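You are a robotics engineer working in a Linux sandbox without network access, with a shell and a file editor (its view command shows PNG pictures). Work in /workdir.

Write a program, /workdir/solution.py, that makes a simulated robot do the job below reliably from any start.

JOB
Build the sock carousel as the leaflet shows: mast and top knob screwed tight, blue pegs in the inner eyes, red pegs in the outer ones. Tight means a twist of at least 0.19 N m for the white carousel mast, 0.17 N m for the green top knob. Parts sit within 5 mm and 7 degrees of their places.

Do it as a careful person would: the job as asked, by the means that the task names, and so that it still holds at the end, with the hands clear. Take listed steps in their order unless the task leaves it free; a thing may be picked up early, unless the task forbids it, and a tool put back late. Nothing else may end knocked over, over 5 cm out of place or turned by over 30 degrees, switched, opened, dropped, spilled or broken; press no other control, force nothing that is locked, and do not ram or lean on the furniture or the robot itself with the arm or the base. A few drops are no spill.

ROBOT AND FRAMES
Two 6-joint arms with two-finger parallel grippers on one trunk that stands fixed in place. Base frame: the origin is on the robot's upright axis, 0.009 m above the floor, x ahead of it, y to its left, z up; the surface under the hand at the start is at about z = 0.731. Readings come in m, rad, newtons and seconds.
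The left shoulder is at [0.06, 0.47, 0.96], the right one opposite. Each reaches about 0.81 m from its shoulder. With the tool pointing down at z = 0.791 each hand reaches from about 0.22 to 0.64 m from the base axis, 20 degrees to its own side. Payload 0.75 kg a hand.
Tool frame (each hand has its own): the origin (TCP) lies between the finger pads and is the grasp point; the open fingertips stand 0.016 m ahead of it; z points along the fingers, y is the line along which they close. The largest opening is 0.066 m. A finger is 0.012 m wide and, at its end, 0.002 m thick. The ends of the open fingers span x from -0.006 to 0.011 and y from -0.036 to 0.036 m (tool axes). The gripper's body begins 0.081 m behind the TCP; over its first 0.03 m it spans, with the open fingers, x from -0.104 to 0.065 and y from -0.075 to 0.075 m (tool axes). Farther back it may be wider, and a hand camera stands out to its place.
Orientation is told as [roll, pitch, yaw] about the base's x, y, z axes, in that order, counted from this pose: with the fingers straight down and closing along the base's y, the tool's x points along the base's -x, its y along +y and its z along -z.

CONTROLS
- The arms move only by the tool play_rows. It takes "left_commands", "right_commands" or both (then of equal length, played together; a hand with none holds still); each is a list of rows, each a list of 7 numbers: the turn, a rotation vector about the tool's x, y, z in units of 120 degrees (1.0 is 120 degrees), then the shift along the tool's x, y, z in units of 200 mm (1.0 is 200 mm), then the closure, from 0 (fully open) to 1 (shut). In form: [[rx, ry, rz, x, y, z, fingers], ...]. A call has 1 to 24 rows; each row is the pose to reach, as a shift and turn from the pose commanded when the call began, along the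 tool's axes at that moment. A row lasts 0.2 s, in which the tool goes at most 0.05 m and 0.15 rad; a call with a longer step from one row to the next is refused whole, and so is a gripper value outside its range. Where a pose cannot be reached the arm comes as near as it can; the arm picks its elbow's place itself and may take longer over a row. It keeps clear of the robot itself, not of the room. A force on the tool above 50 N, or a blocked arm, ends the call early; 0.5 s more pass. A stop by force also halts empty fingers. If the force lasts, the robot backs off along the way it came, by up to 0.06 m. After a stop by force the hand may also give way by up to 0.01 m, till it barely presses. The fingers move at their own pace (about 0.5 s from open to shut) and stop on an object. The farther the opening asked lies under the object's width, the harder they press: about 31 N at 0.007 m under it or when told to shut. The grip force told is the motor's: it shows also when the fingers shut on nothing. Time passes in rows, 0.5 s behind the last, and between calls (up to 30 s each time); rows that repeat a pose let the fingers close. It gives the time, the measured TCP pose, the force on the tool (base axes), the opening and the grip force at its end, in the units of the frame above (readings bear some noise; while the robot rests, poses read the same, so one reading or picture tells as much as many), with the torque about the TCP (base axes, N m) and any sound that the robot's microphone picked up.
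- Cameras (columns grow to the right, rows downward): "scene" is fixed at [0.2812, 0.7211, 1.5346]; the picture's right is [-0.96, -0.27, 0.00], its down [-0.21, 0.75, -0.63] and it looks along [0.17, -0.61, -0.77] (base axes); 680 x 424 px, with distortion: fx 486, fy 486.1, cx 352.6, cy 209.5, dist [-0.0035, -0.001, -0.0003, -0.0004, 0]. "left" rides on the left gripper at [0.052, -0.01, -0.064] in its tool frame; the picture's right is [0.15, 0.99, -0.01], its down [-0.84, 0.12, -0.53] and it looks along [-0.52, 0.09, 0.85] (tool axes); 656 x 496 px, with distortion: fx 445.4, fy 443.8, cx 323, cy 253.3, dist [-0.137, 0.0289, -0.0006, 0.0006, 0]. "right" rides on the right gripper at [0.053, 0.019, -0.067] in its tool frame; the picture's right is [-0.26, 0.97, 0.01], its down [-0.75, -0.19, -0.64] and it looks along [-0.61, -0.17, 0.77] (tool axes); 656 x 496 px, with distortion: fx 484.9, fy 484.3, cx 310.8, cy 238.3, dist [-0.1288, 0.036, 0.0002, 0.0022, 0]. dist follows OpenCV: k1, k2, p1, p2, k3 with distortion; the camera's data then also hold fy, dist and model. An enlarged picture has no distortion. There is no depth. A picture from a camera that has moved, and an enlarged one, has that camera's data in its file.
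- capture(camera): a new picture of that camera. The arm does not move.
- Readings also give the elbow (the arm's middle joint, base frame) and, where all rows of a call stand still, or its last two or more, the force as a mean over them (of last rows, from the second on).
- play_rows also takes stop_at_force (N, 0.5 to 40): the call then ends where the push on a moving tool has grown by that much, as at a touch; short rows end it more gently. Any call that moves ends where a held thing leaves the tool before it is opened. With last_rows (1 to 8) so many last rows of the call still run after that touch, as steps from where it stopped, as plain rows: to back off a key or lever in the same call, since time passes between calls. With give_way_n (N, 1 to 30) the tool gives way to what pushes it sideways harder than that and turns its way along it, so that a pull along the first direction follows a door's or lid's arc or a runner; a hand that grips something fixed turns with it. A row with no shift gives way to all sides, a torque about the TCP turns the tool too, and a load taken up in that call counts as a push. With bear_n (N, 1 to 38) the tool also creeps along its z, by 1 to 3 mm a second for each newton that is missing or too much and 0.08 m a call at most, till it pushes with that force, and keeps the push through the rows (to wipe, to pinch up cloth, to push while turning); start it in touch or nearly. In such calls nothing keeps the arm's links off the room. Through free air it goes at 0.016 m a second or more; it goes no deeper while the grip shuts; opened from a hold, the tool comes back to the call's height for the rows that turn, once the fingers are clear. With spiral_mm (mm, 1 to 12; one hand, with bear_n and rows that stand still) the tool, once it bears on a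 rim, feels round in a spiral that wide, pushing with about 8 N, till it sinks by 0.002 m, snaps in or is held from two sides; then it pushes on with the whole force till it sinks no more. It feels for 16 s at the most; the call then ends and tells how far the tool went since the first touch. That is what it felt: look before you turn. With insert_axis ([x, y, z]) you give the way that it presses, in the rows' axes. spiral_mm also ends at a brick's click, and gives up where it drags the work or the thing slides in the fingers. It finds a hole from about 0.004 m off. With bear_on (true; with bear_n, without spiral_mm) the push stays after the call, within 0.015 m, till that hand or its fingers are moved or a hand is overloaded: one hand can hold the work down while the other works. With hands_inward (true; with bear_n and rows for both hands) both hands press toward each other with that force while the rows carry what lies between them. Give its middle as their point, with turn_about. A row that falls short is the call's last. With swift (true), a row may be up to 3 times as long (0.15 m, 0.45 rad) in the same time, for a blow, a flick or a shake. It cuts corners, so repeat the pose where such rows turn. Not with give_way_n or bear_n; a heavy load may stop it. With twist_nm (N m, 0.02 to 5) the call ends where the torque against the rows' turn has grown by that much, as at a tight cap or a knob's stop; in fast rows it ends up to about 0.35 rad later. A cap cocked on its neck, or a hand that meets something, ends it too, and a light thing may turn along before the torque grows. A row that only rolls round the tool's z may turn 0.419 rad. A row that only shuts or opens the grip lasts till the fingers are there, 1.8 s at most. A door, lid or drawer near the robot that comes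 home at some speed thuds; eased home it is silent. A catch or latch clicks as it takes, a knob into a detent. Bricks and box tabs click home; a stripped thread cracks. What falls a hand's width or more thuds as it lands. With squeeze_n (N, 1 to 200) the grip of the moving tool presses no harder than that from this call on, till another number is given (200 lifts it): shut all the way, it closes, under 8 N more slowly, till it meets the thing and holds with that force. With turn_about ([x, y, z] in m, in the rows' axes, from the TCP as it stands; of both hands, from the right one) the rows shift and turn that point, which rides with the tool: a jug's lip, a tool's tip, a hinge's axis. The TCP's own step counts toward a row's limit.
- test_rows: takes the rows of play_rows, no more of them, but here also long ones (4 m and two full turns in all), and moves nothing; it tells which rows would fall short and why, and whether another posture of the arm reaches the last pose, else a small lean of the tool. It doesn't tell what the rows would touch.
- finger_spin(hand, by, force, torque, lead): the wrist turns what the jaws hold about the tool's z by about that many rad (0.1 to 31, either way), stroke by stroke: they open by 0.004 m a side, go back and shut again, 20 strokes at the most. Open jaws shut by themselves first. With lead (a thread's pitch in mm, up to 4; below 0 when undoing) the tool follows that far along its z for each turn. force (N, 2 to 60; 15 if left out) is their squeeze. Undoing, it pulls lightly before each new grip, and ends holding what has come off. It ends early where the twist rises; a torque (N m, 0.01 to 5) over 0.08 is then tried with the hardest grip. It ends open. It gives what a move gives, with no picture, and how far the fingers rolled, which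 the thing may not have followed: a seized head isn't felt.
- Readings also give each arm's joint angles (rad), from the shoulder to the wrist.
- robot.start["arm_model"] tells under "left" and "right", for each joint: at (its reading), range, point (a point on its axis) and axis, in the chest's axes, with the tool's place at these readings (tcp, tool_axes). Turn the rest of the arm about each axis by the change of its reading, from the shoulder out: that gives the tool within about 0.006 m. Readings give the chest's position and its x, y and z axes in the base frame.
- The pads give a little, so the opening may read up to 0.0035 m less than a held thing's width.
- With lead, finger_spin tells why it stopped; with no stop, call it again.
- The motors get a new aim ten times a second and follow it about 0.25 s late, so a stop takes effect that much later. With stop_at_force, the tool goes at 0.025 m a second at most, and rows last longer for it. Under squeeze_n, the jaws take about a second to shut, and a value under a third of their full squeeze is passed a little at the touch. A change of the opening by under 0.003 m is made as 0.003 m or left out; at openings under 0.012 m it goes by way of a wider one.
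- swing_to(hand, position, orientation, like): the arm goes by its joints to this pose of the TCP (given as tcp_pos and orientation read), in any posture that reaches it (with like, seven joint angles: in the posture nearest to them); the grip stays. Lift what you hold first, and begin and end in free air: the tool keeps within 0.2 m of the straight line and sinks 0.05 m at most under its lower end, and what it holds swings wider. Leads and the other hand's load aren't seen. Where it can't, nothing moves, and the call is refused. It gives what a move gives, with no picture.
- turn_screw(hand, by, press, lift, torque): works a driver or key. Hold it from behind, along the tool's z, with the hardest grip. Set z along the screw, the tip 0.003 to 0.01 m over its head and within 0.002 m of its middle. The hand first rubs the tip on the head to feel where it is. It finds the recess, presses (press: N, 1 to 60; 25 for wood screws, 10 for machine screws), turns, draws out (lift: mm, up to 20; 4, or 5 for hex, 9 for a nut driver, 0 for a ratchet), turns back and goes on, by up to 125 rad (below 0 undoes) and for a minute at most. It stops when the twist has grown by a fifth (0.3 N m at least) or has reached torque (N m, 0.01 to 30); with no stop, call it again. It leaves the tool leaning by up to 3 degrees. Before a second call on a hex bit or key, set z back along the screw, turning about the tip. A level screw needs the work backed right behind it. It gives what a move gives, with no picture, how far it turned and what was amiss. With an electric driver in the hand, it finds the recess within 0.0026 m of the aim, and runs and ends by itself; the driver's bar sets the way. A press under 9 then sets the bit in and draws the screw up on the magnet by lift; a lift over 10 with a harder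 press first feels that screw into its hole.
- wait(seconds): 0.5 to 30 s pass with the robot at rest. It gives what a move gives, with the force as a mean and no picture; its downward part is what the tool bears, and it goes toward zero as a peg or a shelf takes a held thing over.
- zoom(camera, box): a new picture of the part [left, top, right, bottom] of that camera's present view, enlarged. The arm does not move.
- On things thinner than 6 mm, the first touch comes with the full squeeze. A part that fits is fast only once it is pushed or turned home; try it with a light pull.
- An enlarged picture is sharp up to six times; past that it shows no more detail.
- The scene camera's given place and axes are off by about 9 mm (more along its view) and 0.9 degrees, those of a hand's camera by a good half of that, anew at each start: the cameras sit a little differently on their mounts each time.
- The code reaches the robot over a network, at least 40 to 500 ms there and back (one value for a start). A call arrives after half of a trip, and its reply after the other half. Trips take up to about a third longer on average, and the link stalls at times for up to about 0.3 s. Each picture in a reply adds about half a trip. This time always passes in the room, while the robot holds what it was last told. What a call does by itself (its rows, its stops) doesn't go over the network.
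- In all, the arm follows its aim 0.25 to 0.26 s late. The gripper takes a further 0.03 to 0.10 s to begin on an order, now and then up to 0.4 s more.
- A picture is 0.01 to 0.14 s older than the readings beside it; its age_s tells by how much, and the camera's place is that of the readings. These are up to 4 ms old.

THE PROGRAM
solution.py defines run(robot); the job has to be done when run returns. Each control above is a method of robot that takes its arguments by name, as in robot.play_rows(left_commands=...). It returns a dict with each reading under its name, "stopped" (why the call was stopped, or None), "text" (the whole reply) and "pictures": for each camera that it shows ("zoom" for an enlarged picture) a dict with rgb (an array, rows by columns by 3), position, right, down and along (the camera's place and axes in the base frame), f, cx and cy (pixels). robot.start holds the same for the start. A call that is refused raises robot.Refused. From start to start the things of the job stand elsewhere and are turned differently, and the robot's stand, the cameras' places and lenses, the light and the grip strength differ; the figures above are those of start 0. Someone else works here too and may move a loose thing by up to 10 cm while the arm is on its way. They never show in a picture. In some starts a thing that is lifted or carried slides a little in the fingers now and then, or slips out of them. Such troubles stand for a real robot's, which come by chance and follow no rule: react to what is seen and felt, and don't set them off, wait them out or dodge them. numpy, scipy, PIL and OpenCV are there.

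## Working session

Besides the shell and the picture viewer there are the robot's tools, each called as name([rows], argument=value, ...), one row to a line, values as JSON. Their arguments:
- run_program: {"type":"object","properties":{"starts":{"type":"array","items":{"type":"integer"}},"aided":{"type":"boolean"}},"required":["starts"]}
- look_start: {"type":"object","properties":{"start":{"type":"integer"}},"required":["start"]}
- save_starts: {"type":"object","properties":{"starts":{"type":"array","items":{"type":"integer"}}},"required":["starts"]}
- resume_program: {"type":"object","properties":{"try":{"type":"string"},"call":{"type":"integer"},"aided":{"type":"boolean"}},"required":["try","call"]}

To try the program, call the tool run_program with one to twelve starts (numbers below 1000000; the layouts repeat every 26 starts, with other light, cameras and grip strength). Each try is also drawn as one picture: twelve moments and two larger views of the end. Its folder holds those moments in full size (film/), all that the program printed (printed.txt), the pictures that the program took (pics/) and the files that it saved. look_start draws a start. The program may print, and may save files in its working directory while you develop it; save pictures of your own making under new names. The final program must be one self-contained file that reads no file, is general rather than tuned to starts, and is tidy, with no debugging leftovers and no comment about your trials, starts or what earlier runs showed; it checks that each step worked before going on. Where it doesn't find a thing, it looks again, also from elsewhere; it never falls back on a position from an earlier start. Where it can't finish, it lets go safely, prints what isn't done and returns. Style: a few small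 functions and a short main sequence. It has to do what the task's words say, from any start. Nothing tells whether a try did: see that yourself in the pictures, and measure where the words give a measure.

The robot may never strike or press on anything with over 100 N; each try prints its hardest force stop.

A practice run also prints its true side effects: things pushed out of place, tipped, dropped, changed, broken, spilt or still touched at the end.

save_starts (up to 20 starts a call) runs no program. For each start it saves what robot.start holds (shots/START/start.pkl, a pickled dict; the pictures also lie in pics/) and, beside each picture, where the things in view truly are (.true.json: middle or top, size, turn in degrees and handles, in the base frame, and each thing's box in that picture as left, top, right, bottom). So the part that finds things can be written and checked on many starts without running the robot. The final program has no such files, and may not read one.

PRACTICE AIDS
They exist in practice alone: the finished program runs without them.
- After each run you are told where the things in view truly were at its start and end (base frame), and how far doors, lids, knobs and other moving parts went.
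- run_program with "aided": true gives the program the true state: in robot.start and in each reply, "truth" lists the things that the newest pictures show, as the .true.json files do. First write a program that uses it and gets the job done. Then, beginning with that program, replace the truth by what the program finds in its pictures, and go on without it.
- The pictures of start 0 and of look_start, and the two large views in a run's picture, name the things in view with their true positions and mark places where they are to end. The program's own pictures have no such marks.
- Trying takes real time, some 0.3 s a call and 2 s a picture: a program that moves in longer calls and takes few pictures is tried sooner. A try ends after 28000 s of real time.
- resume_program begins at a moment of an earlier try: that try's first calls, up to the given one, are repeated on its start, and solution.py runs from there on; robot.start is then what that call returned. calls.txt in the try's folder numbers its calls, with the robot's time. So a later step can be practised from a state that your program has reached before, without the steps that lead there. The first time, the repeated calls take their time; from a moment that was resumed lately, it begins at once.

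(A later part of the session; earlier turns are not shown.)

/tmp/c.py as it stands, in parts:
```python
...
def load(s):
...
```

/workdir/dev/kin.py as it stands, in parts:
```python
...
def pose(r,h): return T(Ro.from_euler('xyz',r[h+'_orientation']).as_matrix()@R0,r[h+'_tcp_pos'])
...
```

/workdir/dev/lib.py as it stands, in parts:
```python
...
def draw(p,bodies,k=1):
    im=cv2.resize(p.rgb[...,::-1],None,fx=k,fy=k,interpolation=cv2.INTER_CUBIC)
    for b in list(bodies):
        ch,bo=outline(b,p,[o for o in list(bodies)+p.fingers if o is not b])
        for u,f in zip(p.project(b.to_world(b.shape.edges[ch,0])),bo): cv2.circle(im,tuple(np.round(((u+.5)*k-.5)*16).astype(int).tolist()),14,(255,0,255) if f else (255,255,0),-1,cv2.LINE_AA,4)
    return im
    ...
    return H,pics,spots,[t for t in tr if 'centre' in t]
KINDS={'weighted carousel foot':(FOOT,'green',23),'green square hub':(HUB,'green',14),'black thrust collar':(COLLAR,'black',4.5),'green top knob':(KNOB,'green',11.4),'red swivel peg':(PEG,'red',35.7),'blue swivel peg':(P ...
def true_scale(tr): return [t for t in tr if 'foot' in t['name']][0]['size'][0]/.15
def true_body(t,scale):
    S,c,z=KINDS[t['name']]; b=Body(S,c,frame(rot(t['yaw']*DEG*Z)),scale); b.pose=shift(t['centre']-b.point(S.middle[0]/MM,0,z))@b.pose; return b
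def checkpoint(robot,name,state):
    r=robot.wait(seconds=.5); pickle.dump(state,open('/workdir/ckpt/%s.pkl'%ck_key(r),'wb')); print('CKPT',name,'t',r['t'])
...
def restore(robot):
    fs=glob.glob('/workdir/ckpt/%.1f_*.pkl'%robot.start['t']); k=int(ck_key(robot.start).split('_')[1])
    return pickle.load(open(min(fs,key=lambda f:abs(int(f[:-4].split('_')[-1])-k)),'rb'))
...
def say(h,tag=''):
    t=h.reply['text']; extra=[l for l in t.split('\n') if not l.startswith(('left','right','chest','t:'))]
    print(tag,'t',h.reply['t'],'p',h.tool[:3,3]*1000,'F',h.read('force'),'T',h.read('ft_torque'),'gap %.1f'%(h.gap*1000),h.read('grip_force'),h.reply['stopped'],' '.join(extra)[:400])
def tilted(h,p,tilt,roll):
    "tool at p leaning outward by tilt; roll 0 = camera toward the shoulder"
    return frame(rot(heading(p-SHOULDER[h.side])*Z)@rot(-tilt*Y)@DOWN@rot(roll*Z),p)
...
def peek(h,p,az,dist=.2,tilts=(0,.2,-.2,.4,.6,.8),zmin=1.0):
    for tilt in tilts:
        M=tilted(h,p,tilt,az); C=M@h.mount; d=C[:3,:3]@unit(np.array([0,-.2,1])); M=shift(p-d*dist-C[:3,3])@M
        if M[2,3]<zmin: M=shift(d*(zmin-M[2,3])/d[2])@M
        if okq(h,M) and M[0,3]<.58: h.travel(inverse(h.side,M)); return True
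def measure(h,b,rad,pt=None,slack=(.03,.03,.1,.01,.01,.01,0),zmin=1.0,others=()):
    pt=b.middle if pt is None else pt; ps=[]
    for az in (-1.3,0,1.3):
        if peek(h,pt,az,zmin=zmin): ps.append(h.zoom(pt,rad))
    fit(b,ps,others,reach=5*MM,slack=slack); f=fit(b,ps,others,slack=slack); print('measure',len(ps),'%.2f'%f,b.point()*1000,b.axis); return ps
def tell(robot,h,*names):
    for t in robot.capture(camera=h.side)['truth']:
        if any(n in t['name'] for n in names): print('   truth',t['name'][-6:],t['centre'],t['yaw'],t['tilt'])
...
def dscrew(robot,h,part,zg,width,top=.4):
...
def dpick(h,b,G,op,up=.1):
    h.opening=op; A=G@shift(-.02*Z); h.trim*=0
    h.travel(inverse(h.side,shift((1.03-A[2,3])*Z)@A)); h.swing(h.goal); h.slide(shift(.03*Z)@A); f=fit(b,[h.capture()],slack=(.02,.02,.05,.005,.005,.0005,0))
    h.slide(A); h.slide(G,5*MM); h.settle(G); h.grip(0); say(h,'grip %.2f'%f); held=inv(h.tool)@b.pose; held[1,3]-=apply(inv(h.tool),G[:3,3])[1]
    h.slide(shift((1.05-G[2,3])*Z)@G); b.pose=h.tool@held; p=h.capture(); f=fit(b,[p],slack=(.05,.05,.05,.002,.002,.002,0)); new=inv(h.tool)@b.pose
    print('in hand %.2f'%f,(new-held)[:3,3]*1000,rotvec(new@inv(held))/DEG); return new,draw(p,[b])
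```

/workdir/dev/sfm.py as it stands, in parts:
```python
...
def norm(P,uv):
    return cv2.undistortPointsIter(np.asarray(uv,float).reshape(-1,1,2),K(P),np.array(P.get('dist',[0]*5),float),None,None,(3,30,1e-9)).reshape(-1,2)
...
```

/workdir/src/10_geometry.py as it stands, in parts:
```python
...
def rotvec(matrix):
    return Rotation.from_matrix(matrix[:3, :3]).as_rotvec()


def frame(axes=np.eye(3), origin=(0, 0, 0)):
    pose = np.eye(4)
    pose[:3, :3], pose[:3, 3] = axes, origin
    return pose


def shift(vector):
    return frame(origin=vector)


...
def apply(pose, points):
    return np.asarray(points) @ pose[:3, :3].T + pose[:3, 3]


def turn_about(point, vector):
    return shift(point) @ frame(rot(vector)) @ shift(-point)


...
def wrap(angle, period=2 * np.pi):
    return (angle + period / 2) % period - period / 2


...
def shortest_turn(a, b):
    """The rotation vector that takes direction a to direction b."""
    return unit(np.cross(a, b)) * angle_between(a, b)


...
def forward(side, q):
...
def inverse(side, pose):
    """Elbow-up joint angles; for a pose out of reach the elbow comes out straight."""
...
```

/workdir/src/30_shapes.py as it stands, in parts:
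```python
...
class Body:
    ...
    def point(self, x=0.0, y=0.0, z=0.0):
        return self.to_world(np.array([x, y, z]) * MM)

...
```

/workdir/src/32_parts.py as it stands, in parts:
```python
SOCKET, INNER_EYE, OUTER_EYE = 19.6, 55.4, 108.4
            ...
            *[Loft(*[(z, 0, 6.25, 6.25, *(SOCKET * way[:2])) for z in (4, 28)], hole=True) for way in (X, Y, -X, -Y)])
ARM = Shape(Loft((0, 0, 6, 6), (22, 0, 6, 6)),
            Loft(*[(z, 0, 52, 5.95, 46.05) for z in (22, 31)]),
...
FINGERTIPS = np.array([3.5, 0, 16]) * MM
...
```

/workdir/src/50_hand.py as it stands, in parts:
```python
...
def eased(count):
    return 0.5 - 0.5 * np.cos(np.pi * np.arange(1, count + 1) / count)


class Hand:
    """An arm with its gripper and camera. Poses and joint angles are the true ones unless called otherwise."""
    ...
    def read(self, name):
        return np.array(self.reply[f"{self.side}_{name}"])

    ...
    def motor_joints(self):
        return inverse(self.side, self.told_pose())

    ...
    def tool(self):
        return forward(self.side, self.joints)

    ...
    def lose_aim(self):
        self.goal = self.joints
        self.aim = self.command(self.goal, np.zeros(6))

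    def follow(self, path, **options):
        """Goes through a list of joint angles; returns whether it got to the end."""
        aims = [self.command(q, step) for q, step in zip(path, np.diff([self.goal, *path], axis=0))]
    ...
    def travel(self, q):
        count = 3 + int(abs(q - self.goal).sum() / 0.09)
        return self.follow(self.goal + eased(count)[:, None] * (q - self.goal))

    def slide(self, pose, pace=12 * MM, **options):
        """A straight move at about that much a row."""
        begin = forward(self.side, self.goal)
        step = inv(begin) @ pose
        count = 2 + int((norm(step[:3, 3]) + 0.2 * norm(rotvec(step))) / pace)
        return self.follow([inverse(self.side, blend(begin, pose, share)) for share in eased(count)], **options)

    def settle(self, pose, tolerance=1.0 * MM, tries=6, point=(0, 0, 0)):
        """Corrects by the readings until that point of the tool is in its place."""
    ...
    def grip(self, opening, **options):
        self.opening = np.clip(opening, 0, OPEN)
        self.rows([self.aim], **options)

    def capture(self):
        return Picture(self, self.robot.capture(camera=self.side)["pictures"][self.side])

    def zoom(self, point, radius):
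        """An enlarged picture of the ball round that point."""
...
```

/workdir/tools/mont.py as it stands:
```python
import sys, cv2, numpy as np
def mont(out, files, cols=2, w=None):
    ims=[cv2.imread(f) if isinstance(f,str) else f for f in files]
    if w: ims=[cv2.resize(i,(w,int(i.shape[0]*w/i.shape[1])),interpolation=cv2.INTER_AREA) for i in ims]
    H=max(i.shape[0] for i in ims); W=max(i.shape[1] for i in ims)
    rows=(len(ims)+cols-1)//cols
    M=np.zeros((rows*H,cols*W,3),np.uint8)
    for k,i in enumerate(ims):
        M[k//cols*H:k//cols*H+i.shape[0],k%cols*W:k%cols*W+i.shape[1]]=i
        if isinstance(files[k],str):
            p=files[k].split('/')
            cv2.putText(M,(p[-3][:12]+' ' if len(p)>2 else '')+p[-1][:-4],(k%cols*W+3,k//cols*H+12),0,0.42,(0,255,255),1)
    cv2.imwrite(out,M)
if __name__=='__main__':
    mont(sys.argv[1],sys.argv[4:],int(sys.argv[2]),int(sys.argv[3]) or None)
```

resume_program(try="runs/011_start1", call=124, aided=true)

```text
start 1: the program ran to its end; ended at 733 s after 208 calls; force stops 0; side effects: none; picture: runs/015_start1/film.png
truly, at the start (base frame, m): weighted carousel foot middle [0.369, -0.124, 0.762], turned 76.0 degrees; black thrust collar middle [0.557, 0.052, 0.746], turned 157.0 degrees; green square hub middle [0.585, 0.169, 0.756], turned -139.0 degrees; white carousel arm middle [0.346, 0.183, 0.76], turned -103.0 degrees; blue swivel peg middle [0.287, -0.273, 0.784], turned 68.0 degrees; red swivel peg middle [0.25, -0.424, 0.784], turned 60.0 degrees; white carousel arm middle [0.403, 0.186, 0.756], turned 75.0 degrees; blue swivel peg middle [0.357, -0.397, 0.784], turned -118.0 degrees; red swivel peg middle [0.32, -0.455, 0.78], turned -53.0 degrees;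 white carousel arm middle [0.452, 0.159, 0.76], turned -103.0 degrees; blue swivel peg middle [0.37, -0.347, 0.784], turned 88.0 degrees; red swivel peg middle [0.275, -0.324, 0.784], turned -166.0 degrees; white carousel arm middle [0.508, 0.157, 0.757], turned 76.0 degrees; blue swivel peg middle [0.359, -0.282, 0.78], turned -143.0 degrees; red swivel peg middle [0.263, -0.374, 0.784], turned 81.0 degrees; white carousel mast middle [0.465, -0.458, 0.846], turned -69.0 degrees
truly, at the end (base frame, m): weighted carousel foot middle [0.356, -0.131, 0.762], turned 83.0 degrees; green square hub middle [0.356, -0.131, 0.945], turned -153.0 degrees; white carousel arm middle [0.346, 0.183, 0.76], turned -103.0 degrees; blue swivel peg middle [0.287, -0.273, 0.784], turned 68.0 degrees; red swivel peg middle [0.25, -0.424, 0.784], turned 60.0 degrees; white carousel arm middle [0.403, 0.186, 0.756], turned 75.0 degrees; blue swivel peg middle [0.357, -0.397, 0.784], turned -118.0 degrees; red swivel peg middle [0.319, -0.455, 0.78], turned -53.0 degrees; white carousel arm middle [0.452, 0.159, 0.76], turned -103.0 degrees; blue swivel peg middle [0.369, -0.347, 0.784], turned 88.0 degrees; red swivel peg middle [0.275, -0.324, 0.784], turned -166.0 degrees; white carousel arm middle [0.508, 0.157, 0.757], turned 76.0 degrees; blue swivel peg middle [0.359, -0.282, 0.78], turned -143.0 degrees; red swivel peg middle [0.263, -0.374, 0.784], turned 81.0 degrees; white carousel mast middle [0.356, -0.131, 0.878], turned 74.0 degrees; green top knob middle [0.486, -0.333, 0.754], turned -64.0 degrees
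0 0.99 [ 369.45 -122.56  777.78] roll 2.70 t 370.2 p [ 367.09 -124.94  930.53] F [-8.6 -8.8 -9.5] T [ 0.15 -0.63 -0.01] gap 36.2 14.8 None 
1 0.98 [ 366.63 -124.31  776.56] roll 2.70 t 405.0 p [ 365.89 -125.35  929.95] F [-8.  -8.7 -4. ] T [ 0.2  -0.6   0.01] gap 35.8 14.2 None 
2 1.00 [ 365.38 -124.74  775.51] roll 2.69 t 442.7 p [ 364.08 -126.45  928.35] F [-6.5 -6.3 -1.6] T [ 0.14 -0.61  0.03] gap 35.8 14.8 None 
3 0.99 [ 363.73 -125.55  774.3 ] roll 2.70 t 477.7 p [ 362.27 -126.86  927.36] F [-8.  -8.7 -1.1] T [ 0.19 -0.62  0.02] gap 36.0 15.0 None 
4 0.99 [ 361.75 -126.19  773.11] roll 2.70 t 514.5 p [ 360.47 -127.66  926.67] F [-8.4 -9.3 -2.3] T [ 0.07 -0.72  0.01] gap 36.2 14.7 None 
5 0.99 [ 359.99 -127.17  772.24] roll 0.05 t 542.9 p [ 358.17 -127.66  927.59] F [ -9.6  -9.8 -15.6] T [ 0.27 -0.28  0.  ] gap 35.8 14.1 None 
   truth l foot [0.356, -0.131, 0.762] 83.0 0
   truth l mast [0.356, -0.131, 0.878] 77.0 0
   truth p knob [0.486, -0.333, 0.754] -64.0 0
press t 556.4 p [ 356.49 -128.18  927.65] F [-4.  -5.5 31.4] T [-0.53  0.88 -0.03] gap 35.6 31.0 None 
0.012 0.15 | 0.035 0.17 | 0.050 0.39 | 0.053 0.61 |  t 561.2 p [ 356.38 -128.18  927.66] F [-12.2 -15.3  24.1] T [0.05 0.4  0.61] gap 35.6 30.6 None 
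   truth l foot [0.356, -0.131, 0.762] 83.0 0
   truth l mast [0.356, -0.131, 0.878] 74.0 0
   truth p knob [0.486, -0.333, 0.754] -64.0 0
measure 3 0.95 [ 356.07 -129.86  773.36] [0. 0. 1.]
[ 369.72 -122.21  772.7 ]
measure 3 0.57 [556.42  53.34 738.33] [0.02 0.03 1.  ]
grip 0.74 t 639.3 p [552.26  57.97 757.61] F [-1.5  0.7  0.5] T [-0.19 -0.36 -0.09] gap 31.6 30.4 None 
in hand 0.65 [ 0.07  0.32 -0.01] [-0.07 -0.03 -0.11]
collar [-0.26  0.01 66.07] 65.9 [-9.9 22.6 -6.1]
collar [-0.65  0.45 58.04] 53.9 [ 13.1 -26.2   5.6]
collar [-0.21  0.17 46.04] 41.9 [  6.  -13.8   1.8]
collar [ 0.24 -1.59  9.79] 3.0 [ 3.5 -5.   5.6]
   truth collar [0.356, -0.131, 0.925] 129.0 0
   truth l mast [0.356, -0.131, 0.878] 74.0 0
measure 3 0.75 [583.38 169.85 738.9 ] [0.01 0.   1.  ]
grip 1.00 t 702.3 p [580.65 174.34 767.99] F [-12.3   6.3   5. ] T [-0.13 -0.21  0.11] gap 61.8 31.1 None 
in hand 0.99 [-1.07  0.38  0.66] [-0.18  0.13 -0.06]
hub [ 0.27  0.01 55.83] 56.2 [  8.1 -16.9   2.4]
hub [-0.31  0.47 38.82] 44.2 [ 13.6 -28.9   3.9]
hub [-0.4   0.38 37.68] 32.2 [ 11.2 -23.2   6. ]
hub [-0.14 -1.    7.82] 3.0 [ 3.6 -8.6  6.5]
   truth re hub [0.356, -0.131, 0.945] -153.0 0
   truth l mast [0.356, -0.131, 0.878] 74.0 0
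CKPT hub t 732.8
```

```bash
cd /workdir
grep "732.8" runs/015_start1/calls.txt
python3 - <<'EOF'
p='/workdir/src/50_hand.py'; s=open(p).read()
s=s.replace('''            self.goal = self.joints
            self.trim += 0.5 * np.clip(goal - self.goal, -0.02, 0.02)
            self.follow([goal])
''','''            self.goal = self.joints
            self.follow([goal])
            self.trim = 0.5 * (self.trim + np.clip(goal - self.joints, -0.02, 0.02))
        self.trim = np.zeros(6)
''')
open(p,'w').write(s)
p='/workdir/dev/lib.py'; s=open(p).read()
s+='''
LOG=[]
_rows=Hand.rows
def _logged(self,aims,**o):
    q0=self.motor_joints(); _rows(self,aims,**o)
    if not self.reply['stopped']: LOG.append((self.side,q0,inverse(self.side,self.aim),self.motor_joints(),self.goal-self.offsets,len(aims),self.read('force'),self.read('ft_torque')))
Hand.rows=_logged
'''
open(p,'w').write(s)
EOF
cat > solution.py <<'EOF'
import sys; sys.path[:0]=['/workdir/dev','/workdir/tools']
from lib import *
from mont import mont
def run(robot):
    H,foot,mast,collar,hub,tr=restore(robot); L,h=H; sc=foot.scale
    for g in H: g.robot=robot; g.reply=robot.start; g.trim=np.zeros(6)
    hub.pose=frame(rot(-153*DEG*Z),mast.point(0,0,144)); measure(L,hub,.05,zmin=1.03,slack=(.01,.01,.1,.003,.003,.003,0),others=[mast])
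    b=true_body([t for t in tr if 'carousel arm'==t['name'][-12:] and abs(t['centre'][0]-.403)<.01][0],sc); measure(L,b,.08,slack=(.05,.2,.1,.01,.01,.01,0)); print(b.yaw/DEG)
    G=b.pose@frame(rot(np.pi*Z)@rot(-.6*Y)@DOWN,np.array([1,0,25.5])*MM*sc)@shift(-FINGERTIPS); print(inverse('left',G))
    held,im=dpick(L,b,G,.035); ims=[im]
    k=min(range(4),key=lambda k:abs(wrap(hub.yaw+k*np.pi/2-2.0)))
    T=hub.pose@frame(rot(k*np.pi/2*Z))@shift(np.array([SOCKET,0,28])*MM*sc); P=T@inv(held)
    L.travel(inverse('left',shift(.06*Z)@P)); L.slide(shift(.01*Z)@P)
    peek(h,T[:3,3],0,.24,tilts=(.5,),zmin=1.0)
    ps=[L.capture(),h.zoom(T[:3,3],.04)]; b.pose=L.tool@held; ims+=[draw(p,[b,hub,mast]) for p in ps]
    checkpoint(robot,'arm',(H,foot,mast,collar,hub,b,held,T,tr))
    for off in ((0,0),(0,0),(0,1),(0,-1),(1,0),(-1,0),(0,2),(0,-2),(2,0),(-2,0)):
        P=T@shift(np.r_[off,0]*MM)@inv(held); at=lambda:(inv(T)@L.tool@held)[:3,3]*1000
        L.slide(shift(.008*Z)@P,4*MM); L.slide(shift(.002*Z)@P,2*MM); L.settle(shift(.002*Z)@P,.5*MM,8,held[:3,3]); a=at()
        L.slide(shift(-.008*Z)@P,2*MM); print(off,a,at(),L.read('force'))
        if len(ims)<6: ims.append(draw(h.zoom(T[:3,3],.04),[]))
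    mont('a.png',ims,3,430); pickle.dump(LOG,open('log.pkl','wb'))
EOF
```

```text
332 732.8 s wait
```

resume_program(try="runs/015_start1", call=332, aided=true)

```text
start 1: the program ran to its end; ended at 919 s after 134 calls; force stops 0; side effects: sc arm2 is still touched; picture: runs/016_start1/film.png
truly, at the start (base frame, m): weighted carousel foot middle [0.369, -0.124, 0.762], turned 76.0 degrees; black thrust collar middle [0.557, 0.052, 0.746], turned 157.0 degrees; green square hub middle [0.585, 0.169, 0.756], turned -139.0 degrees; white carousel arm middle [0.346, 0.183, 0.76], turned -103.0 degrees; blue swivel peg middle [0.287, -0.273, 0.784], turned 68.0 degrees; red swivel peg middle [0.25, -0.424, 0.784], turned 60.0 degrees; white carousel arm middle [0.403, 0.186, 0.756], turned 75.0 degrees; blue swivel peg middle [0.357, -0.397, 0.784], turned -118.0 degrees; red swivel peg middle [0.32, -0.455, 0.78], turned -53.0 degrees; white carousel arm middle [0.452, 0.159, 0.76], turned -103.0 degrees; blue swivel peg middle [0.37, -0.347, 0.784], turned 88.0 degrees; red swivel peg middle [0.275, -0.324, 0.784], turned -166.0 degrees; white carousel arm middle [0.508, 0.157, 0.757], turned 76.0 degrees; blue swivel peg middle [0.359, -0.282, 0.78], turned -143.0 degrees; red swivel peg middle [0.263, -0.374, 0.784], turned 81.0 degrees; white carousel mast middle [0.465, -0.458, 0.846], turned -69.0 degrees
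truly, at the end (base frame, m): weighted carousel foot middle [0.356, -0.131, 0.762], turned 83.0 degrees; green square hub middle [0.357, -0.131, 0.945], turned -154.0 degrees; white carousel arm middle [0.346, 0.183, 0.76], turned -103.0 degrees; blue swivel peg middle [0.287, -0.273, 0.784], turned 68.0 degrees; red swivel peg middle [0.25, -0.424, 0.784], turned 60.0 degrees; white carousel arm middle [0.32, -0.056, 0.968], turned 117.0 degrees; blue swivel peg middle [0.357, -0.397, 0.784], turned -118.0 degrees; red swivel peg middle [0.319, -0.455, 0.78], turned -53.0 degrees; white carousel arm middle [0.452, 0.159, 0.76], turned -103.0 degrees; blue swivel peg middle [0.369, -0.347, 0.784], turned 88.0 degrees; red swivel peg middle [0.275, -0.324, 0.784], turned -166.0 degrees; white carousel arm middle [0.508, 0.157, 0.757], turned 76.0 degrees; blue swivel peg middle [0.359, -0.282, 0.78], turned -143.0 degrees; red swivel peg middle [0.263, -0.374, 0.784], turned 81.0 degrees; white carousel mast middle [0.356, -0.131, 0.878], turned 74.0 degrees; green top knob middle [0.486, -0.333, 0.754], turned -64.0 degrees
measure 3 0.92 [ 357.14 -131.38  926.84] [ 0. -0.  1.]
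measure 3 0.95 [386.08 124.21 744.8 ] [0.02 0.09 1.  ]
75.73256151233171
[-0.53  0.62  1.82 -1.04  0.79  2.09]
grip 0.95 t 793.9 p [389.53 135.44 786.48] F [-8.5  4.6  5.2] T [ 0.23 -0.37  0.09] gap 12.0 31.1 None 
in hand 0.87 [-0.18  0.39  1.51] [-0.53  0.01 -0.2 ]
CKPT arm t 818.8
(0, 0) [ 0.35 -0.21  2.26] [  1.1    0.23 -11.43] [  6.  -10.8   3.4]
(0, 0) [-0.5   0.13  3.43] [ 1.06  0.02 -9.83] [  4.3 -10.4   4.6]
(0, 1) [0.4  0.92 1.78] [ 0.88  0.79 -9.43] [ 5.1 -9.7  4.6]
(0, -1) [ 0.74 -0.9   2.27] [  1.14  -0.62 -10.13] [ 2.4 -5.8  2.6]
(1, 0) [ 1.11 -0.18  1.8 ] [  1.29  -0.3  -12.42] [ 0.5  0.8 -2.4]
(-1, 0) [ 0.1   0.38 -1.95] [-0.15  0.52 -6.92] [ 1.4 -3.   3.4]
(0, 2) [ 1.06  1.16 -1.05] [  1.3    1.27 -13.06] [  6.5 -13.7   3. ]
(0, -2) [ 0.62 -1.45  0.06] [  1.08  -0.89 -10.78] [  4.5 -11.4   4. ]
(2, 0) [ 1.59 -0.13  2.1 ] [ 1.2  -0.03 -9.99] [  7.8 -14.    4.1]
(-2, 0) [-1.31 -0.33  0.95] [-0.96 -0.55 -6.81] [ 3.2 -7.9  4.9]
```

View /workdir/runs/016_start1/a.png

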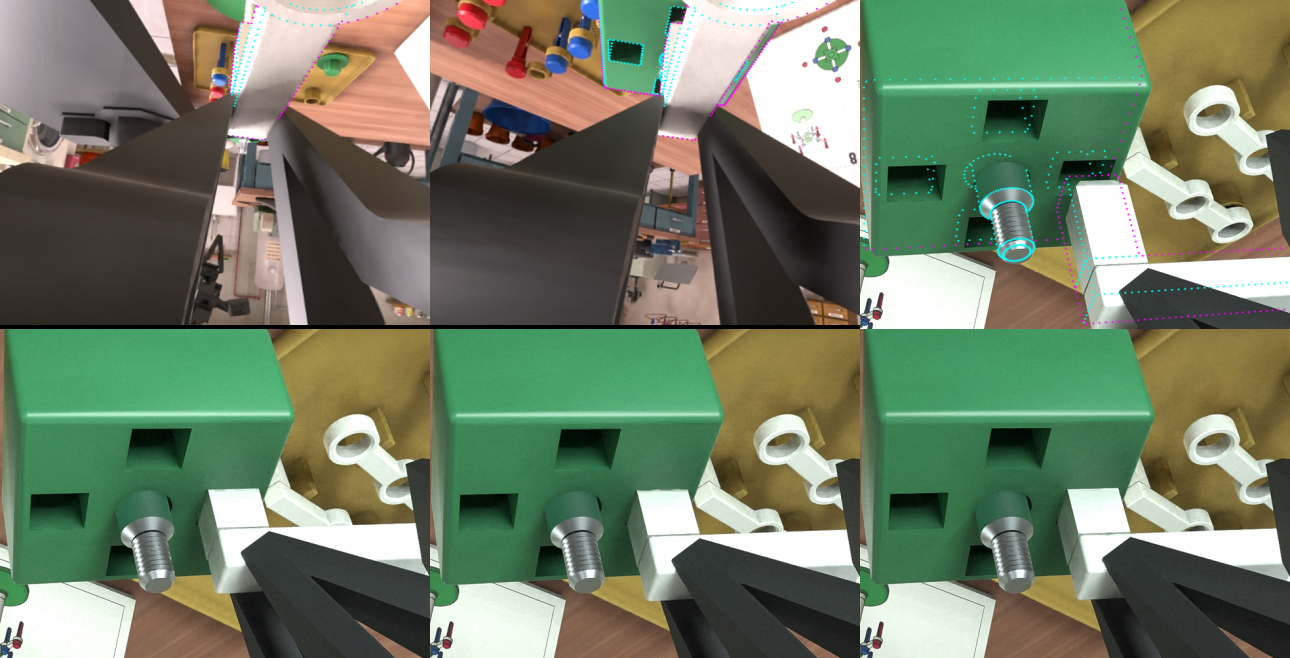

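```bash
cd /workdir && grep "818.8" runs/016_start1/calls.txt
```

```text
370 818.8 s wait
```

```bash
cd /workdir
sed -i 's/ARM = Shape(Loft((0, 0, 6, 6), (22, 0, 6, 6)),/ARM = Shape(Loft((-3, 0, 4.6, 4.6), (0, 0, 6, 6), (22, 0, 6, 6)),/' src/32_parts.py; sed -i "s/(ARM,'white',15)/(ARM,'white',14)/" dev/lib.py
cat > solution.py <<'EOF'
import sys; sys.path[:0]=['/workdir/dev','/workdir/tools']
from lib import *
from mont import mont
def run(robot):
    H,foot,mast,collar,hub,b,held,T,tr=restore(robot); L,h=H; sc=foot.scale
    for g in H: g.robot=robot; g.reply=robot.start; g.trim=np.zeros(6)
    P=T@inv(held); at=lambda:(inv(T)@L.tool@held)[:3,3]*1000; ims=[]
    for z in (-8,-14,-18,-21,-24,-28,-34):
        L.slide(shift(z*MM*Z)@P,2*MM); print(z,at(),L.read('force'),[k for k in L.reply if 'sound' in k])
    L.grip(.022); say(L); L.slide(L.tool@shift(-.05*Z)); ims.append(draw(h.zoom(T[:3,3],.04),[])); L.slide(shift(.05*Z)@L.tool); L.travel(PARKED*MIRROR['left'])
    b.pose=T@shift(-22*MM*sc*Z); arm=b
    kn=true_body([t for t in tr if 'knob' in t['name']][0],sc); measure(h,kn,.04)
    G=tilted(h,kn.point(0,0,7),0,0)@shift(-FINGERTIPS); held,im=dpick(h,kn,G,.05); ims.append(im)
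    t=mast.point(0,0,181); P=shift(t-kn.point())@turn_about(kn.point(),shortest_turn(kn.axis,Z))@h.tool
    h.travel(inverse('right',shift(.05*Z)@P)); h.slide(shift(.014*Z)@P); h.settle(shift(.014*Z)@P,.6*MM,8,held[:3,3])
    for z in (8,3,-3): h.slide(shift(z*MM*Z)@P,2*MM); print('knob',(apply(h.tool,held[:3,3])-t)*1000,h.read('force'))
    kn.pose=h.tool@held; h.grip(.045); dscrew(robot,h,kn,12,.032,.4)
    def spin(a):
        G=frame(rot(arm.yaw*Z)@DOWN,arm.point(82,0,24))@shift(-FINGERTIPS); h.opening=.035; h.travel(inverse('right',shift(.06*Z)@G)); h.slide(G); h.grip(.016)
        h.follow([inverse('right',turn_about(mast.point(),a*s*Z)@G) for s in eased(24)]); say(h,'spin'); h.grip(.03); h.slide(shift(.08*Z)@h.tool); arm.pose=turn_about(mast.point(),a*Z)@arm.pose; tell(robot,h,'hub','foot','knob')
    spin(1.57); ps=measure(h,arm,.09,zmin=1.04); ims.append(draw(ps[0],[arm,kn]))
    checkpoint(robot,'knob',(H,foot,mast,hub,arm,kn,tr))
    for name,c,eye in (('blue',[.37,-.347],INNER_EYE),('red',[.275,-.324],OUTER_EYE)):
        p=true_body(min([t for t in tr if 'l peg'==t['name'][-5:]],key=lambda t:norm(np.subtract(t['centre'][:2],c))),sc); measure(h,p,.05)
        G=tilted(h,p.point(0,0,61.5),0,0)@shift(-FINGERTIPS); held,im=dpick(h,p,G,.04); ims.append(im)
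        t=arm.point(eye,0,31-60.1); P=shift(t-p.point())@turn_about(p.point(),shortest_turn(p.axis,Z))@h.tool
        h.travel(inverse('right',shift(.09*Z)@P)); h.slide(shift(.02*Z)@P); h.settle(shift(.02*Z)@P,.6*MM,8,held[:3,3])
        for z in (8,2): h.slide(shift(z*MM*Z)@P,2*MM); print('peg',(apply(h.tool,held[:3,3])-t)*1000,h.read('force'))
        h.grip(.04); say(h); h.slide(shift(.08*Z)@h.tool); p.pose=P@held; ps=measure(h,p,.05,zmin=1.04,others=[arm]); print(t*1000); ims.append(draw(ps[0],[]))
    mont('a.png',ims[:3]+ims[3:5]+ims[6:],3,430); pickle.dump(LOG,open('log.pkl','wb'))
EOF
```

```text
(no output)
```

resume_program(try="runs/016_start1", call=370, aided=true)

```text
start 1: the program crashed; ended at 845 s after 13 calls; force stops 0; side effects: none; picture: runs/017_start1/film.png
truly, at the start (base frame, m): weighted carousel foot middle [0.369, -0.124, 0.762], turned 76.0 degrees; black thrust collar middle [0.557, 0.052, 0.746], turned 157.0 degrees; green square hub middle [0.585, 0.169, 0.756], turned -139.0 degrees; white carousel arm middle [0.346, 0.183, 0.76], turned -103.0 degrees; blue swivel peg middle [0.287, -0.273, 0.784], turned 68.0 degrees; red swivel peg middle [0.25, -0.424, 0.784], turned 60.0 degrees; white carousel arm middle [0.403, 0.186, 0.756], turned 75.0 degrees; blue swivel peg middle [0.357, -0.397, 0.784], turned -118.0 degrees; red swivel peg middle [0.32, -0.455, 0.78], turned -53.0 degrees; white carousel arm middle [0.452, 0.159, 0.76], turned -103.0 degrees; blue swivel peg middle [0.37, -0.347, 0.784], turned 88.0 degrees; red swivel peg middle [0.275, -0.324, 0.784], turned -166.0 degrees; white carousel arm middle [0.508, 0.157, 0.757], turned 76.0 degrees; blue swivel peg middle [0.359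, -0.282, 0.78], turned -143.0 degrees; red swivel peg middle [0.263, -0.374, 0.784], turned 81.0 degrees; white carousel mast middle [0.465, -0.458, 0.846], turned -69.0 degrees
truly, at the end (base frame, m): weighted carousel foot middle [0.356, -0.131, 0.762], turned 83.0 degrees; green square hub middle [0.356, -0.131, 0.945], turned -154.0 degrees; white carousel arm middle [0.346, 0.183, 0.76], turned -103.0 degrees; blue swivel peg middle [0.287, -0.273, 0.784], turned 68.0 degrees; red swivel peg middle [0.25, -0.424, 0.784], turned 60.0 degrees; white carousel arm middle [0.319, -0.055, 0.948], turned 116.0 degrees; blue swivel peg middle [0.357, -0.397, 0.784], turned -118.0 degrees; red swivel peg middle [0.319, -0.455, 0.78], turned -53.0 degrees; white carousel arm middle [0.452, 0.159, 0.76], turned -103.0 degrees; blue swivel peg middle [0.369, -0.347, 0.784], turned 88.0 degrees; red swivel peg middle [0.275, -0.324, 0.784], turned -166.0 degrees; white carousel arm middle [0.508, 0.157, 0.757], turned 76.0 degrees; blue swivel peg middle [0.359, -0.282, 0.78], turned -143.0 degrees; red swivel peg middle [0.263, -0.374, 0.784], turned 81.0 degrees; white carousel mast middle [0.356, -0.131, 0.878], turned 74.0 degrees; green top knob middle [0.486, -0.333, 0.754], turned -64.0 degrees
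-8 [  0.93  -0.05 -12.47] [  4.4 -12.2   2.8] []
-14 [  1.13   0.21 -18.57] [-1.5  4.1 -1.3] []
-18 [  1.09  -0.14 -20.96] [ 3.6 -6.8  4.5] []
-21 [  1.1   -0.02 -23.25] [ 3.7 -6.6  4.6] []
-24 [ -0.2   -0.17 -23.32] [ 3.6 -7.   7.8] []
-28 [ -1.09  -0.18 -23.49] [  5.2 -10.   12.1] []
-34 [ -1.36  -0.12 -23.43] [ 3.7 -5.3 13.3] []
 t 830.8 p [ 344.84 -106.24  974.88] F [ 4.1 -8.9 12.4] T [ 0.37  0.31 -0.01] gap 19.8 0.1 None 
Traceback (most recent call last):
  File "solution.py", line 12, in run
    kn=true_body([t for t in tr if 'knob' in t['name']][0],sc); measure(h,kn,.04)
                 ~~~~~~~~~~~~~~~~~~~~~~~~~~~~~~~~~~~~~~^^^
IndexError: list index out of range
```

```bash
cd /workdir && sed -i "s/kn=true_body(\[t for t in tr if 'knob' in t\['name'\]\]\[0\],sc)/kn=true_body(dict(name='green top knob',centre=[.486,-.333,.754],yaw=0),sc)/; s/for z in (-8,-14,-18,-21,-24,-28,-34):/for z in (-8,-24):/" solution.py
```

```text
(no output)
```

resume_program(try="runs/016_start1", call=370, aided=true)

```text
start 1: the program crashed; ended at 1337 s after 250 calls; force stops 2, the hardest at 68 N; side effects: sc arm2 is still touched; picture: runs/018_start1/film.png
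truly, at the start (base frame, m): weighted carousel foot middle [0.369, -0.124, 0.762], turned 76.0 degrees; black thrust collar middle [0.557, 0.052, 0.746], turned 157.0 degrees; green square hub middle [0.585, 0.169, 0.756], turned -139.0 degrees; white carousel arm middle [0.346, 0.183, 0.76], turned -103.0 degrees; blue swivel peg middle [0.287, -0.273, 0.784], turned 68.0 degrees; red swivel peg middle [0.25, -0.424, 0.784], turned 60.0 degrees; white carousel arm middle [0.403, 0.186, 0.756], turned 75.0 degrees; blue swivel peg middle [0.357, -0.397, 0.784], turned -118.0 degrees; red swivel peg middle [0.32, -0.455, 0.78], turned -53.0 degrees; white carousel arm middle [0.452, 0.159, 0.76], turned -103.0 degrees; blue swivel peg middle [0.37, -0.347, 0.784], turned 88.0 degrees; red swivel peg middle [0.275, -0.324, 0.784], turned -166.0 degrees; white carousel arm middle [0.508, 0.157, 0.757], turned 76.0 degrees; blue swivel peg middle [0.359, -0.282, 0.78], turned -143.0 degrees; red swivel peg middle [0.263, -0.374, 0.784], turned 81.0 degrees; white carousel mast middle [0.465, -0.458, 0.846], turned -69.0 degrees
truly, at the end (base frame, m): weighted carousel foot middle [0.337, -0.138, 0.762], turned 96.0 degrees; green square hub middle [0.336, -0.138, 0.945], turned -43.0 degrees; white carousel arm middle [0.346, 0.183, 0.76], turned -103.0 degrees; blue swivel peg middle [0.287, -0.273, 0.784], turned 68.0 degrees; red swivel peg middle [0.25, -0.424, 0.784], turned 60.0 degrees; white carousel arm middle [0.278, -0.199, 0.947], turned -133.0 degrees; blue swivel peg middle [0.357, -0.397, 0.784], turned -118.0 degrees; red swivel peg middle [0.319, -0.455, 0.78], turned -53.0 degrees; white carousel arm middle [0.452, 0.159, 0.76], turned -103.0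 degrees; blue swivel peg middle [0.257, -0.219, 0.746], turned -118.0 degrees; red swivel peg middle [0.275, -0.324, 0.784], turned -166.0 degrees; white carousel arm middle [0.508, 0.157, 0.757], turned 76.0 degrees; blue swivel peg middle [0.359, -0.282, 0.78], turned -143.0 degrees; red swivel peg middle [0.263, -0.374, 0.784], turned 81.0 degrees; white carousel mast middle [0.336, -0.138, 0.878], turned 87.0 degrees; green top knob middle [0.336, -0.138, 0.985], turned 165.0 degrees
0 0
   truth p knob [0.336, -0.138, 0.985] 165.0 0
spin t 1196.5 p [ 246.27 -177.19  978.42] F [-2.   5.4  6.5] T [-0.26  0.3  -0.16] gap 16.0 0.1 None 
   truth l foot [0.337, -0.138, 0.762] 96.0 0
   truth re hub [0.336, -0.138, 0.945] -43.0 2
   truth p knob [0.337, -0.138, 0.985] 165.0 0
measure 3 0.07 [ 337.16 -148.33  931.35] [0.02 0.01 1.  ]
CKPT knob t 1217.2
measure 3 0.57 [ 369.57 -344.54  745.34] [ 0.01 -0.01  1.  ]
grip 0.63 t 1257.7 p [ 372.82 -344.3   827.2 ] F [4.9 1.7 7.2] T [ 0.    0.38 -0.05] gap 24.0 31.0 None 
in hand 0.62 [ 0.09 -0.13  0.48] [ 0.3   0.09 -3.3 ]
peg [-0.28 -0.36  8.65] [2.4 3.2 5.4]
peg [-0.3   0.02  2.65] [1.1 0.5 5.1]
 t 1276.5 p [ 282.63 -172.14  987.08] F [-2.2 -3.2 -2.6] T [ 0.23 -0.11  0.02] gap 40.0 0.1 None heard: thud
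measure 3 0.00 [ 280.02 -175.55  894.45] [0.02 0.02 1.  ]
[ 281.8  -172.58  901.12]
measure 3 0.58 [ 275.24 -321.83  745.8 ] [ 0.01 -0.01  1.  ]
Traceback (most recent call last):
  File "solution.py", line 25, in run
    G=tilted(h,p.point(0,0,61.5),0,0)@shift(-FINGERTIPS); held,im=dpick(h,p,G,.04); ims.append(im)
                                                                  ~~~~~^^^^^^^^^^^
  File "/workdir/dev/lib.py", line 86, in dpick
    h.slide(A); h.slide(G,5*MM); h.settle(G); h.grip(0); say(h,'grip %.2f'%f); held=inv(h.tool)@b.pose; held[1,3]-=apply(inv(h.tool),G[:3,3])[1]
                                 ~~~~~~~~^^^
  File "/workdir/src/50_hand.py", line 98, in settle
    self.follow([goal])
    ~~~~~~~~~~~^^^^^^^^
  File "/workdir/src/50_hand.py", line 75, in follow
    self.rows(aims[first:first + 24], **options)
    ~~~~~~~~~^^^^^^^^^^^^^^^^^^^^^^^^^^^^^^^^^^^
  File "/workdir/dev/lib.py", line 93, in _logged
    q0=self.motor_joints(); _rows(self,aims,**o)
                            ~~~~~^^^^^^^^^^^^^^^
  File "/workdir/src/50_hand.py", line 61, in rows
    self.reply = self.robot.play_rows(**{self.side + "_commands": rows}, **options)
                 ~~~~~~~~~~~~~~~~~~~~^^^^^^^^^^^^^^^^^^^^^^^^^^^^^^^^^^^^^^^^^^^^^^
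Refused: row 1 steps farther than a row can; nothing moved
```

```bash
cd /workdir && head -26 runs/018_start1/printed.txt | cut -c1-190; grep 1217.2 runs/018_start1/calls.txt
```

```text
-8 [  0.93  -0.05 -12.47] [  4.4 -12.2   2.8] []
-24 [ -0.47   0.07 -23.42] [ 4.6 -7.9  8.6] []
 t 825.1 p [ 344.26 -106.12  976.91] F [ 0.1 -0.6  2.6] T [-0.2  -0.21 -0.03] gap 21.8 0.1 None 
measure 3 0.85 [ 486.98 -331.3   742.02] [ 0.01 -0.    1.  ]
grip 0.98 t 881.9 p [ 491.32 -331.18  765.76] F [-6.8 -2.   4. ] T [-0.18  0.02  0.04] gap 31.2 31.3 None 
in hand 0.96 [-0.48  0.09  0.95] [ 0.59 -1.51 -0.17]
knob [ 0.79  0.18 10.26] [ 8.4  9.4 13.7]
knob [ 1.07  0.4  10.25] [ 6.4  7.9 17. ]
knob [ 1.37  0.71 10.14] [ 2.9  4.2 21.8]
0 0.78 [ 356.46 -129.37  979.06] roll 2.70 t 931.0 p [ 354.73 -131.57 1002.81] F [-7.8 -9.7 -4.8] T [ 0.14 -0.54  0.03] gap 31.6 14.6 None 
1 0.71 [ 355.1  -128.94  977.83] roll 2.70 t 968.6 p [ 354.32 -130.08 1000.3 ] F [ -9.4 -10.6  -5.3] T [ 0.15 -0.7   0.06] gap 31.2 14.9 None 
2 0.78 [ 354.07 -129.44  976.79] roll 2.69 t 999.2 p [ 352.41 -130.78  999.71] F [-10.3 -10.8  -4.8] T [ 0.05 -0.55  0.02] gap 31.2 14.3 None 
3 0.71 [ 352.1  -130.13  975.57] roll 2.69 t 1034.6 p [ 349.51 -133.59  997.83] F [ -9.7 -10.   -5.5] T [ 0.06 -0.63  0.02] gap 31.2 14.7 None 
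4 0.69 [ 349.07 -133.03  975.91] roll 2.70 t 1066.7 p [ 347.9  -134.49  998.54] F [-8.8 -9.2 -5.9] T [ 0.21 -0.57  0.04] gap 31.2 14.9 None 
5 0.70 [ 345.89 -134.3   974.89] roll 2.69 t 1101.5 p [ 344.08 -134.99  996.64] F [ -8.8 -10.6 -10.2] T [ 0.12 -0.65  0.03] gap 31.6 15.2 None 
6 0.69 [ 343.82 -134.48  971.86] roll 2.69 t 1134.0 p [ 342.79 -136.3   995.67] F [-8.2 -8.7 -5.3] T [ 0.14 -0.5   0.05] gap 31.6 15.3 None 
7 0.73 [ 342.95 -134.24  972.56] roll -0.52 t 1162.1 p [ 338.76 -136.    996.18] F [-10.2 -12.4 -20.5] T [ 0.32 -0.25  0.06] gap 31.8 15.6 None 
   truth l foot [0.336, -0.138, 0.762] 96.0 0
   truth l mast [0.336, -0.138, 0.878] 88.0 0
   truth p knob [0.336, -0.138, 0.985] 171.0 0
press t 1172.1 p [ 338.18 -136.8   995.66] F [-0.4 -0.6 30.4] T [-0.39  0.79 -0.01] gap 30.8 30.6 None 
0.002 0.22 | 0.032 0.25 | 0.057 0.26 | 0.095 0.26 | 0.116 0.35 | 0.118 0.62 |  t 1179.1 p [ 337.88 -136.81  995.56] F [-2.8 -5.4 23.3] T [0.02 0.39 0.62] gap 30.8 31.1 None 
   truth l foot [0.336, -0.138, 0.762] 96.0 0
   truth l mast [0.336, -0.138, 0.878] 87.0 0
   truth p knob [0.336, -0.138, 0.985] 165.0 0
spin t 1196.5 p [ 246.27 -177.19  978.42] F [-2.   5.4  6.5] T [-0.26  0.3  -0.16] gap 16.0 0.1 None 
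566 1217.2 s wait
```

```bash
cd /workdir
head -8 runs/011_start1/calls.txt; head -30 runs/005_start3/calls.txt | tr '\n' ';'; cat > /tmp/k.py <<'EOF'
import sys; sys.path[:0]=['/workdir/dev']
from lib import *
LG=pickle.load(open('runs/016_start1/log.pkl','rb'))
def jac(side,q):
    M=forward(side,q); return np.array([np.r_[(N[:3,3]-M[:3,3]),rotvec(N[:3,:3]@M[:3,:3].T)]/1e-5 for N in(forward(side,q+1e-5*e) for e in np.eye(6))])
T=np.array([jac(s,q)@np.r_[F,M] for s,q0,c,q,g,n,F,M in LG]); D=np.array([q-c for s,q0,c,q,g,n,F,M in LG])
for j in range(6):
    a=np.polyfit(T[:,j],D[:,j],1); print(j,'Kp %.0f off %.1f mrad, res %.1f mrad'%(1/a[0],a[1]*1000,np.std(D[:,j]-np.polyval(a,T[:,j]))*1000),np.percentile(T[:,j],[2,15,50,85,98]))
EOF
python3 /tmp/k.py
```

```text
1 2.2 s swing_to
2 4.2 s swing_to
3 9.3 s play_rows
4 9.4 s capture
5 14.2 s play_rows
6 14.3 s capture
7 19.7 s play_rows
8 23.7 s play_rows
1 1.8 s swing_to;2 4.0 s swing_to;3 6.0 s play_rows;4 6.2 s capture;5 8.6 s play_rows;6 8.8 s capture;7 10.9 s play_rows;8 11.1 s capture;9 12.7 s play_rows;10 12.9 s capture;11 15.0 s play_rows;12 15.2 s capture;13 17.8 s play_rows;14 17.9 s capture;15 20.1 s play_rows;16 20.3 s capture;17 22.5 s play_rows;18 22.6 s capture;19 25.2 s play_rows;20 25.4 s capture;21 26.8 s play_rows;22 26.9 s capture;23 28.9 s play_rows;24 29.1 s capture;25 31.4 s play_rows;26 31.6 s capture;27 33.4 s play_rows;28 33.6 s capture;29 35.0 s play_rows;30 35.1 s capture;0 Kp 891 off 0.3 mrad, res 2.4 mrad [-0.92 -0.4  -0.    0.46  0.8 ]
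1 Kp 5015 off 16.0 mrad, res 13.0 mrad [-2.57 -1.47  0.27  2.47  4.31]
2 Kp 654 off 12.2 mrad, res 8.1 mrad [-5.45 -4.27  1.47  4.85  5.46]
3 Kp 236 off 0.0 mrad, res 4.0 mrad [-0.27 -0.11 -0.    0.17  0.6 ]
4 Kp -2019 off -0.6 mrad, res 6.2 mrad [-4.46 -3.27  0.26  3.44  3.89]
5 Kp 339 off 0.8 mrad, res 5.1 mrad [-0.08 -0.05  0.01  0.07  0.11]
```

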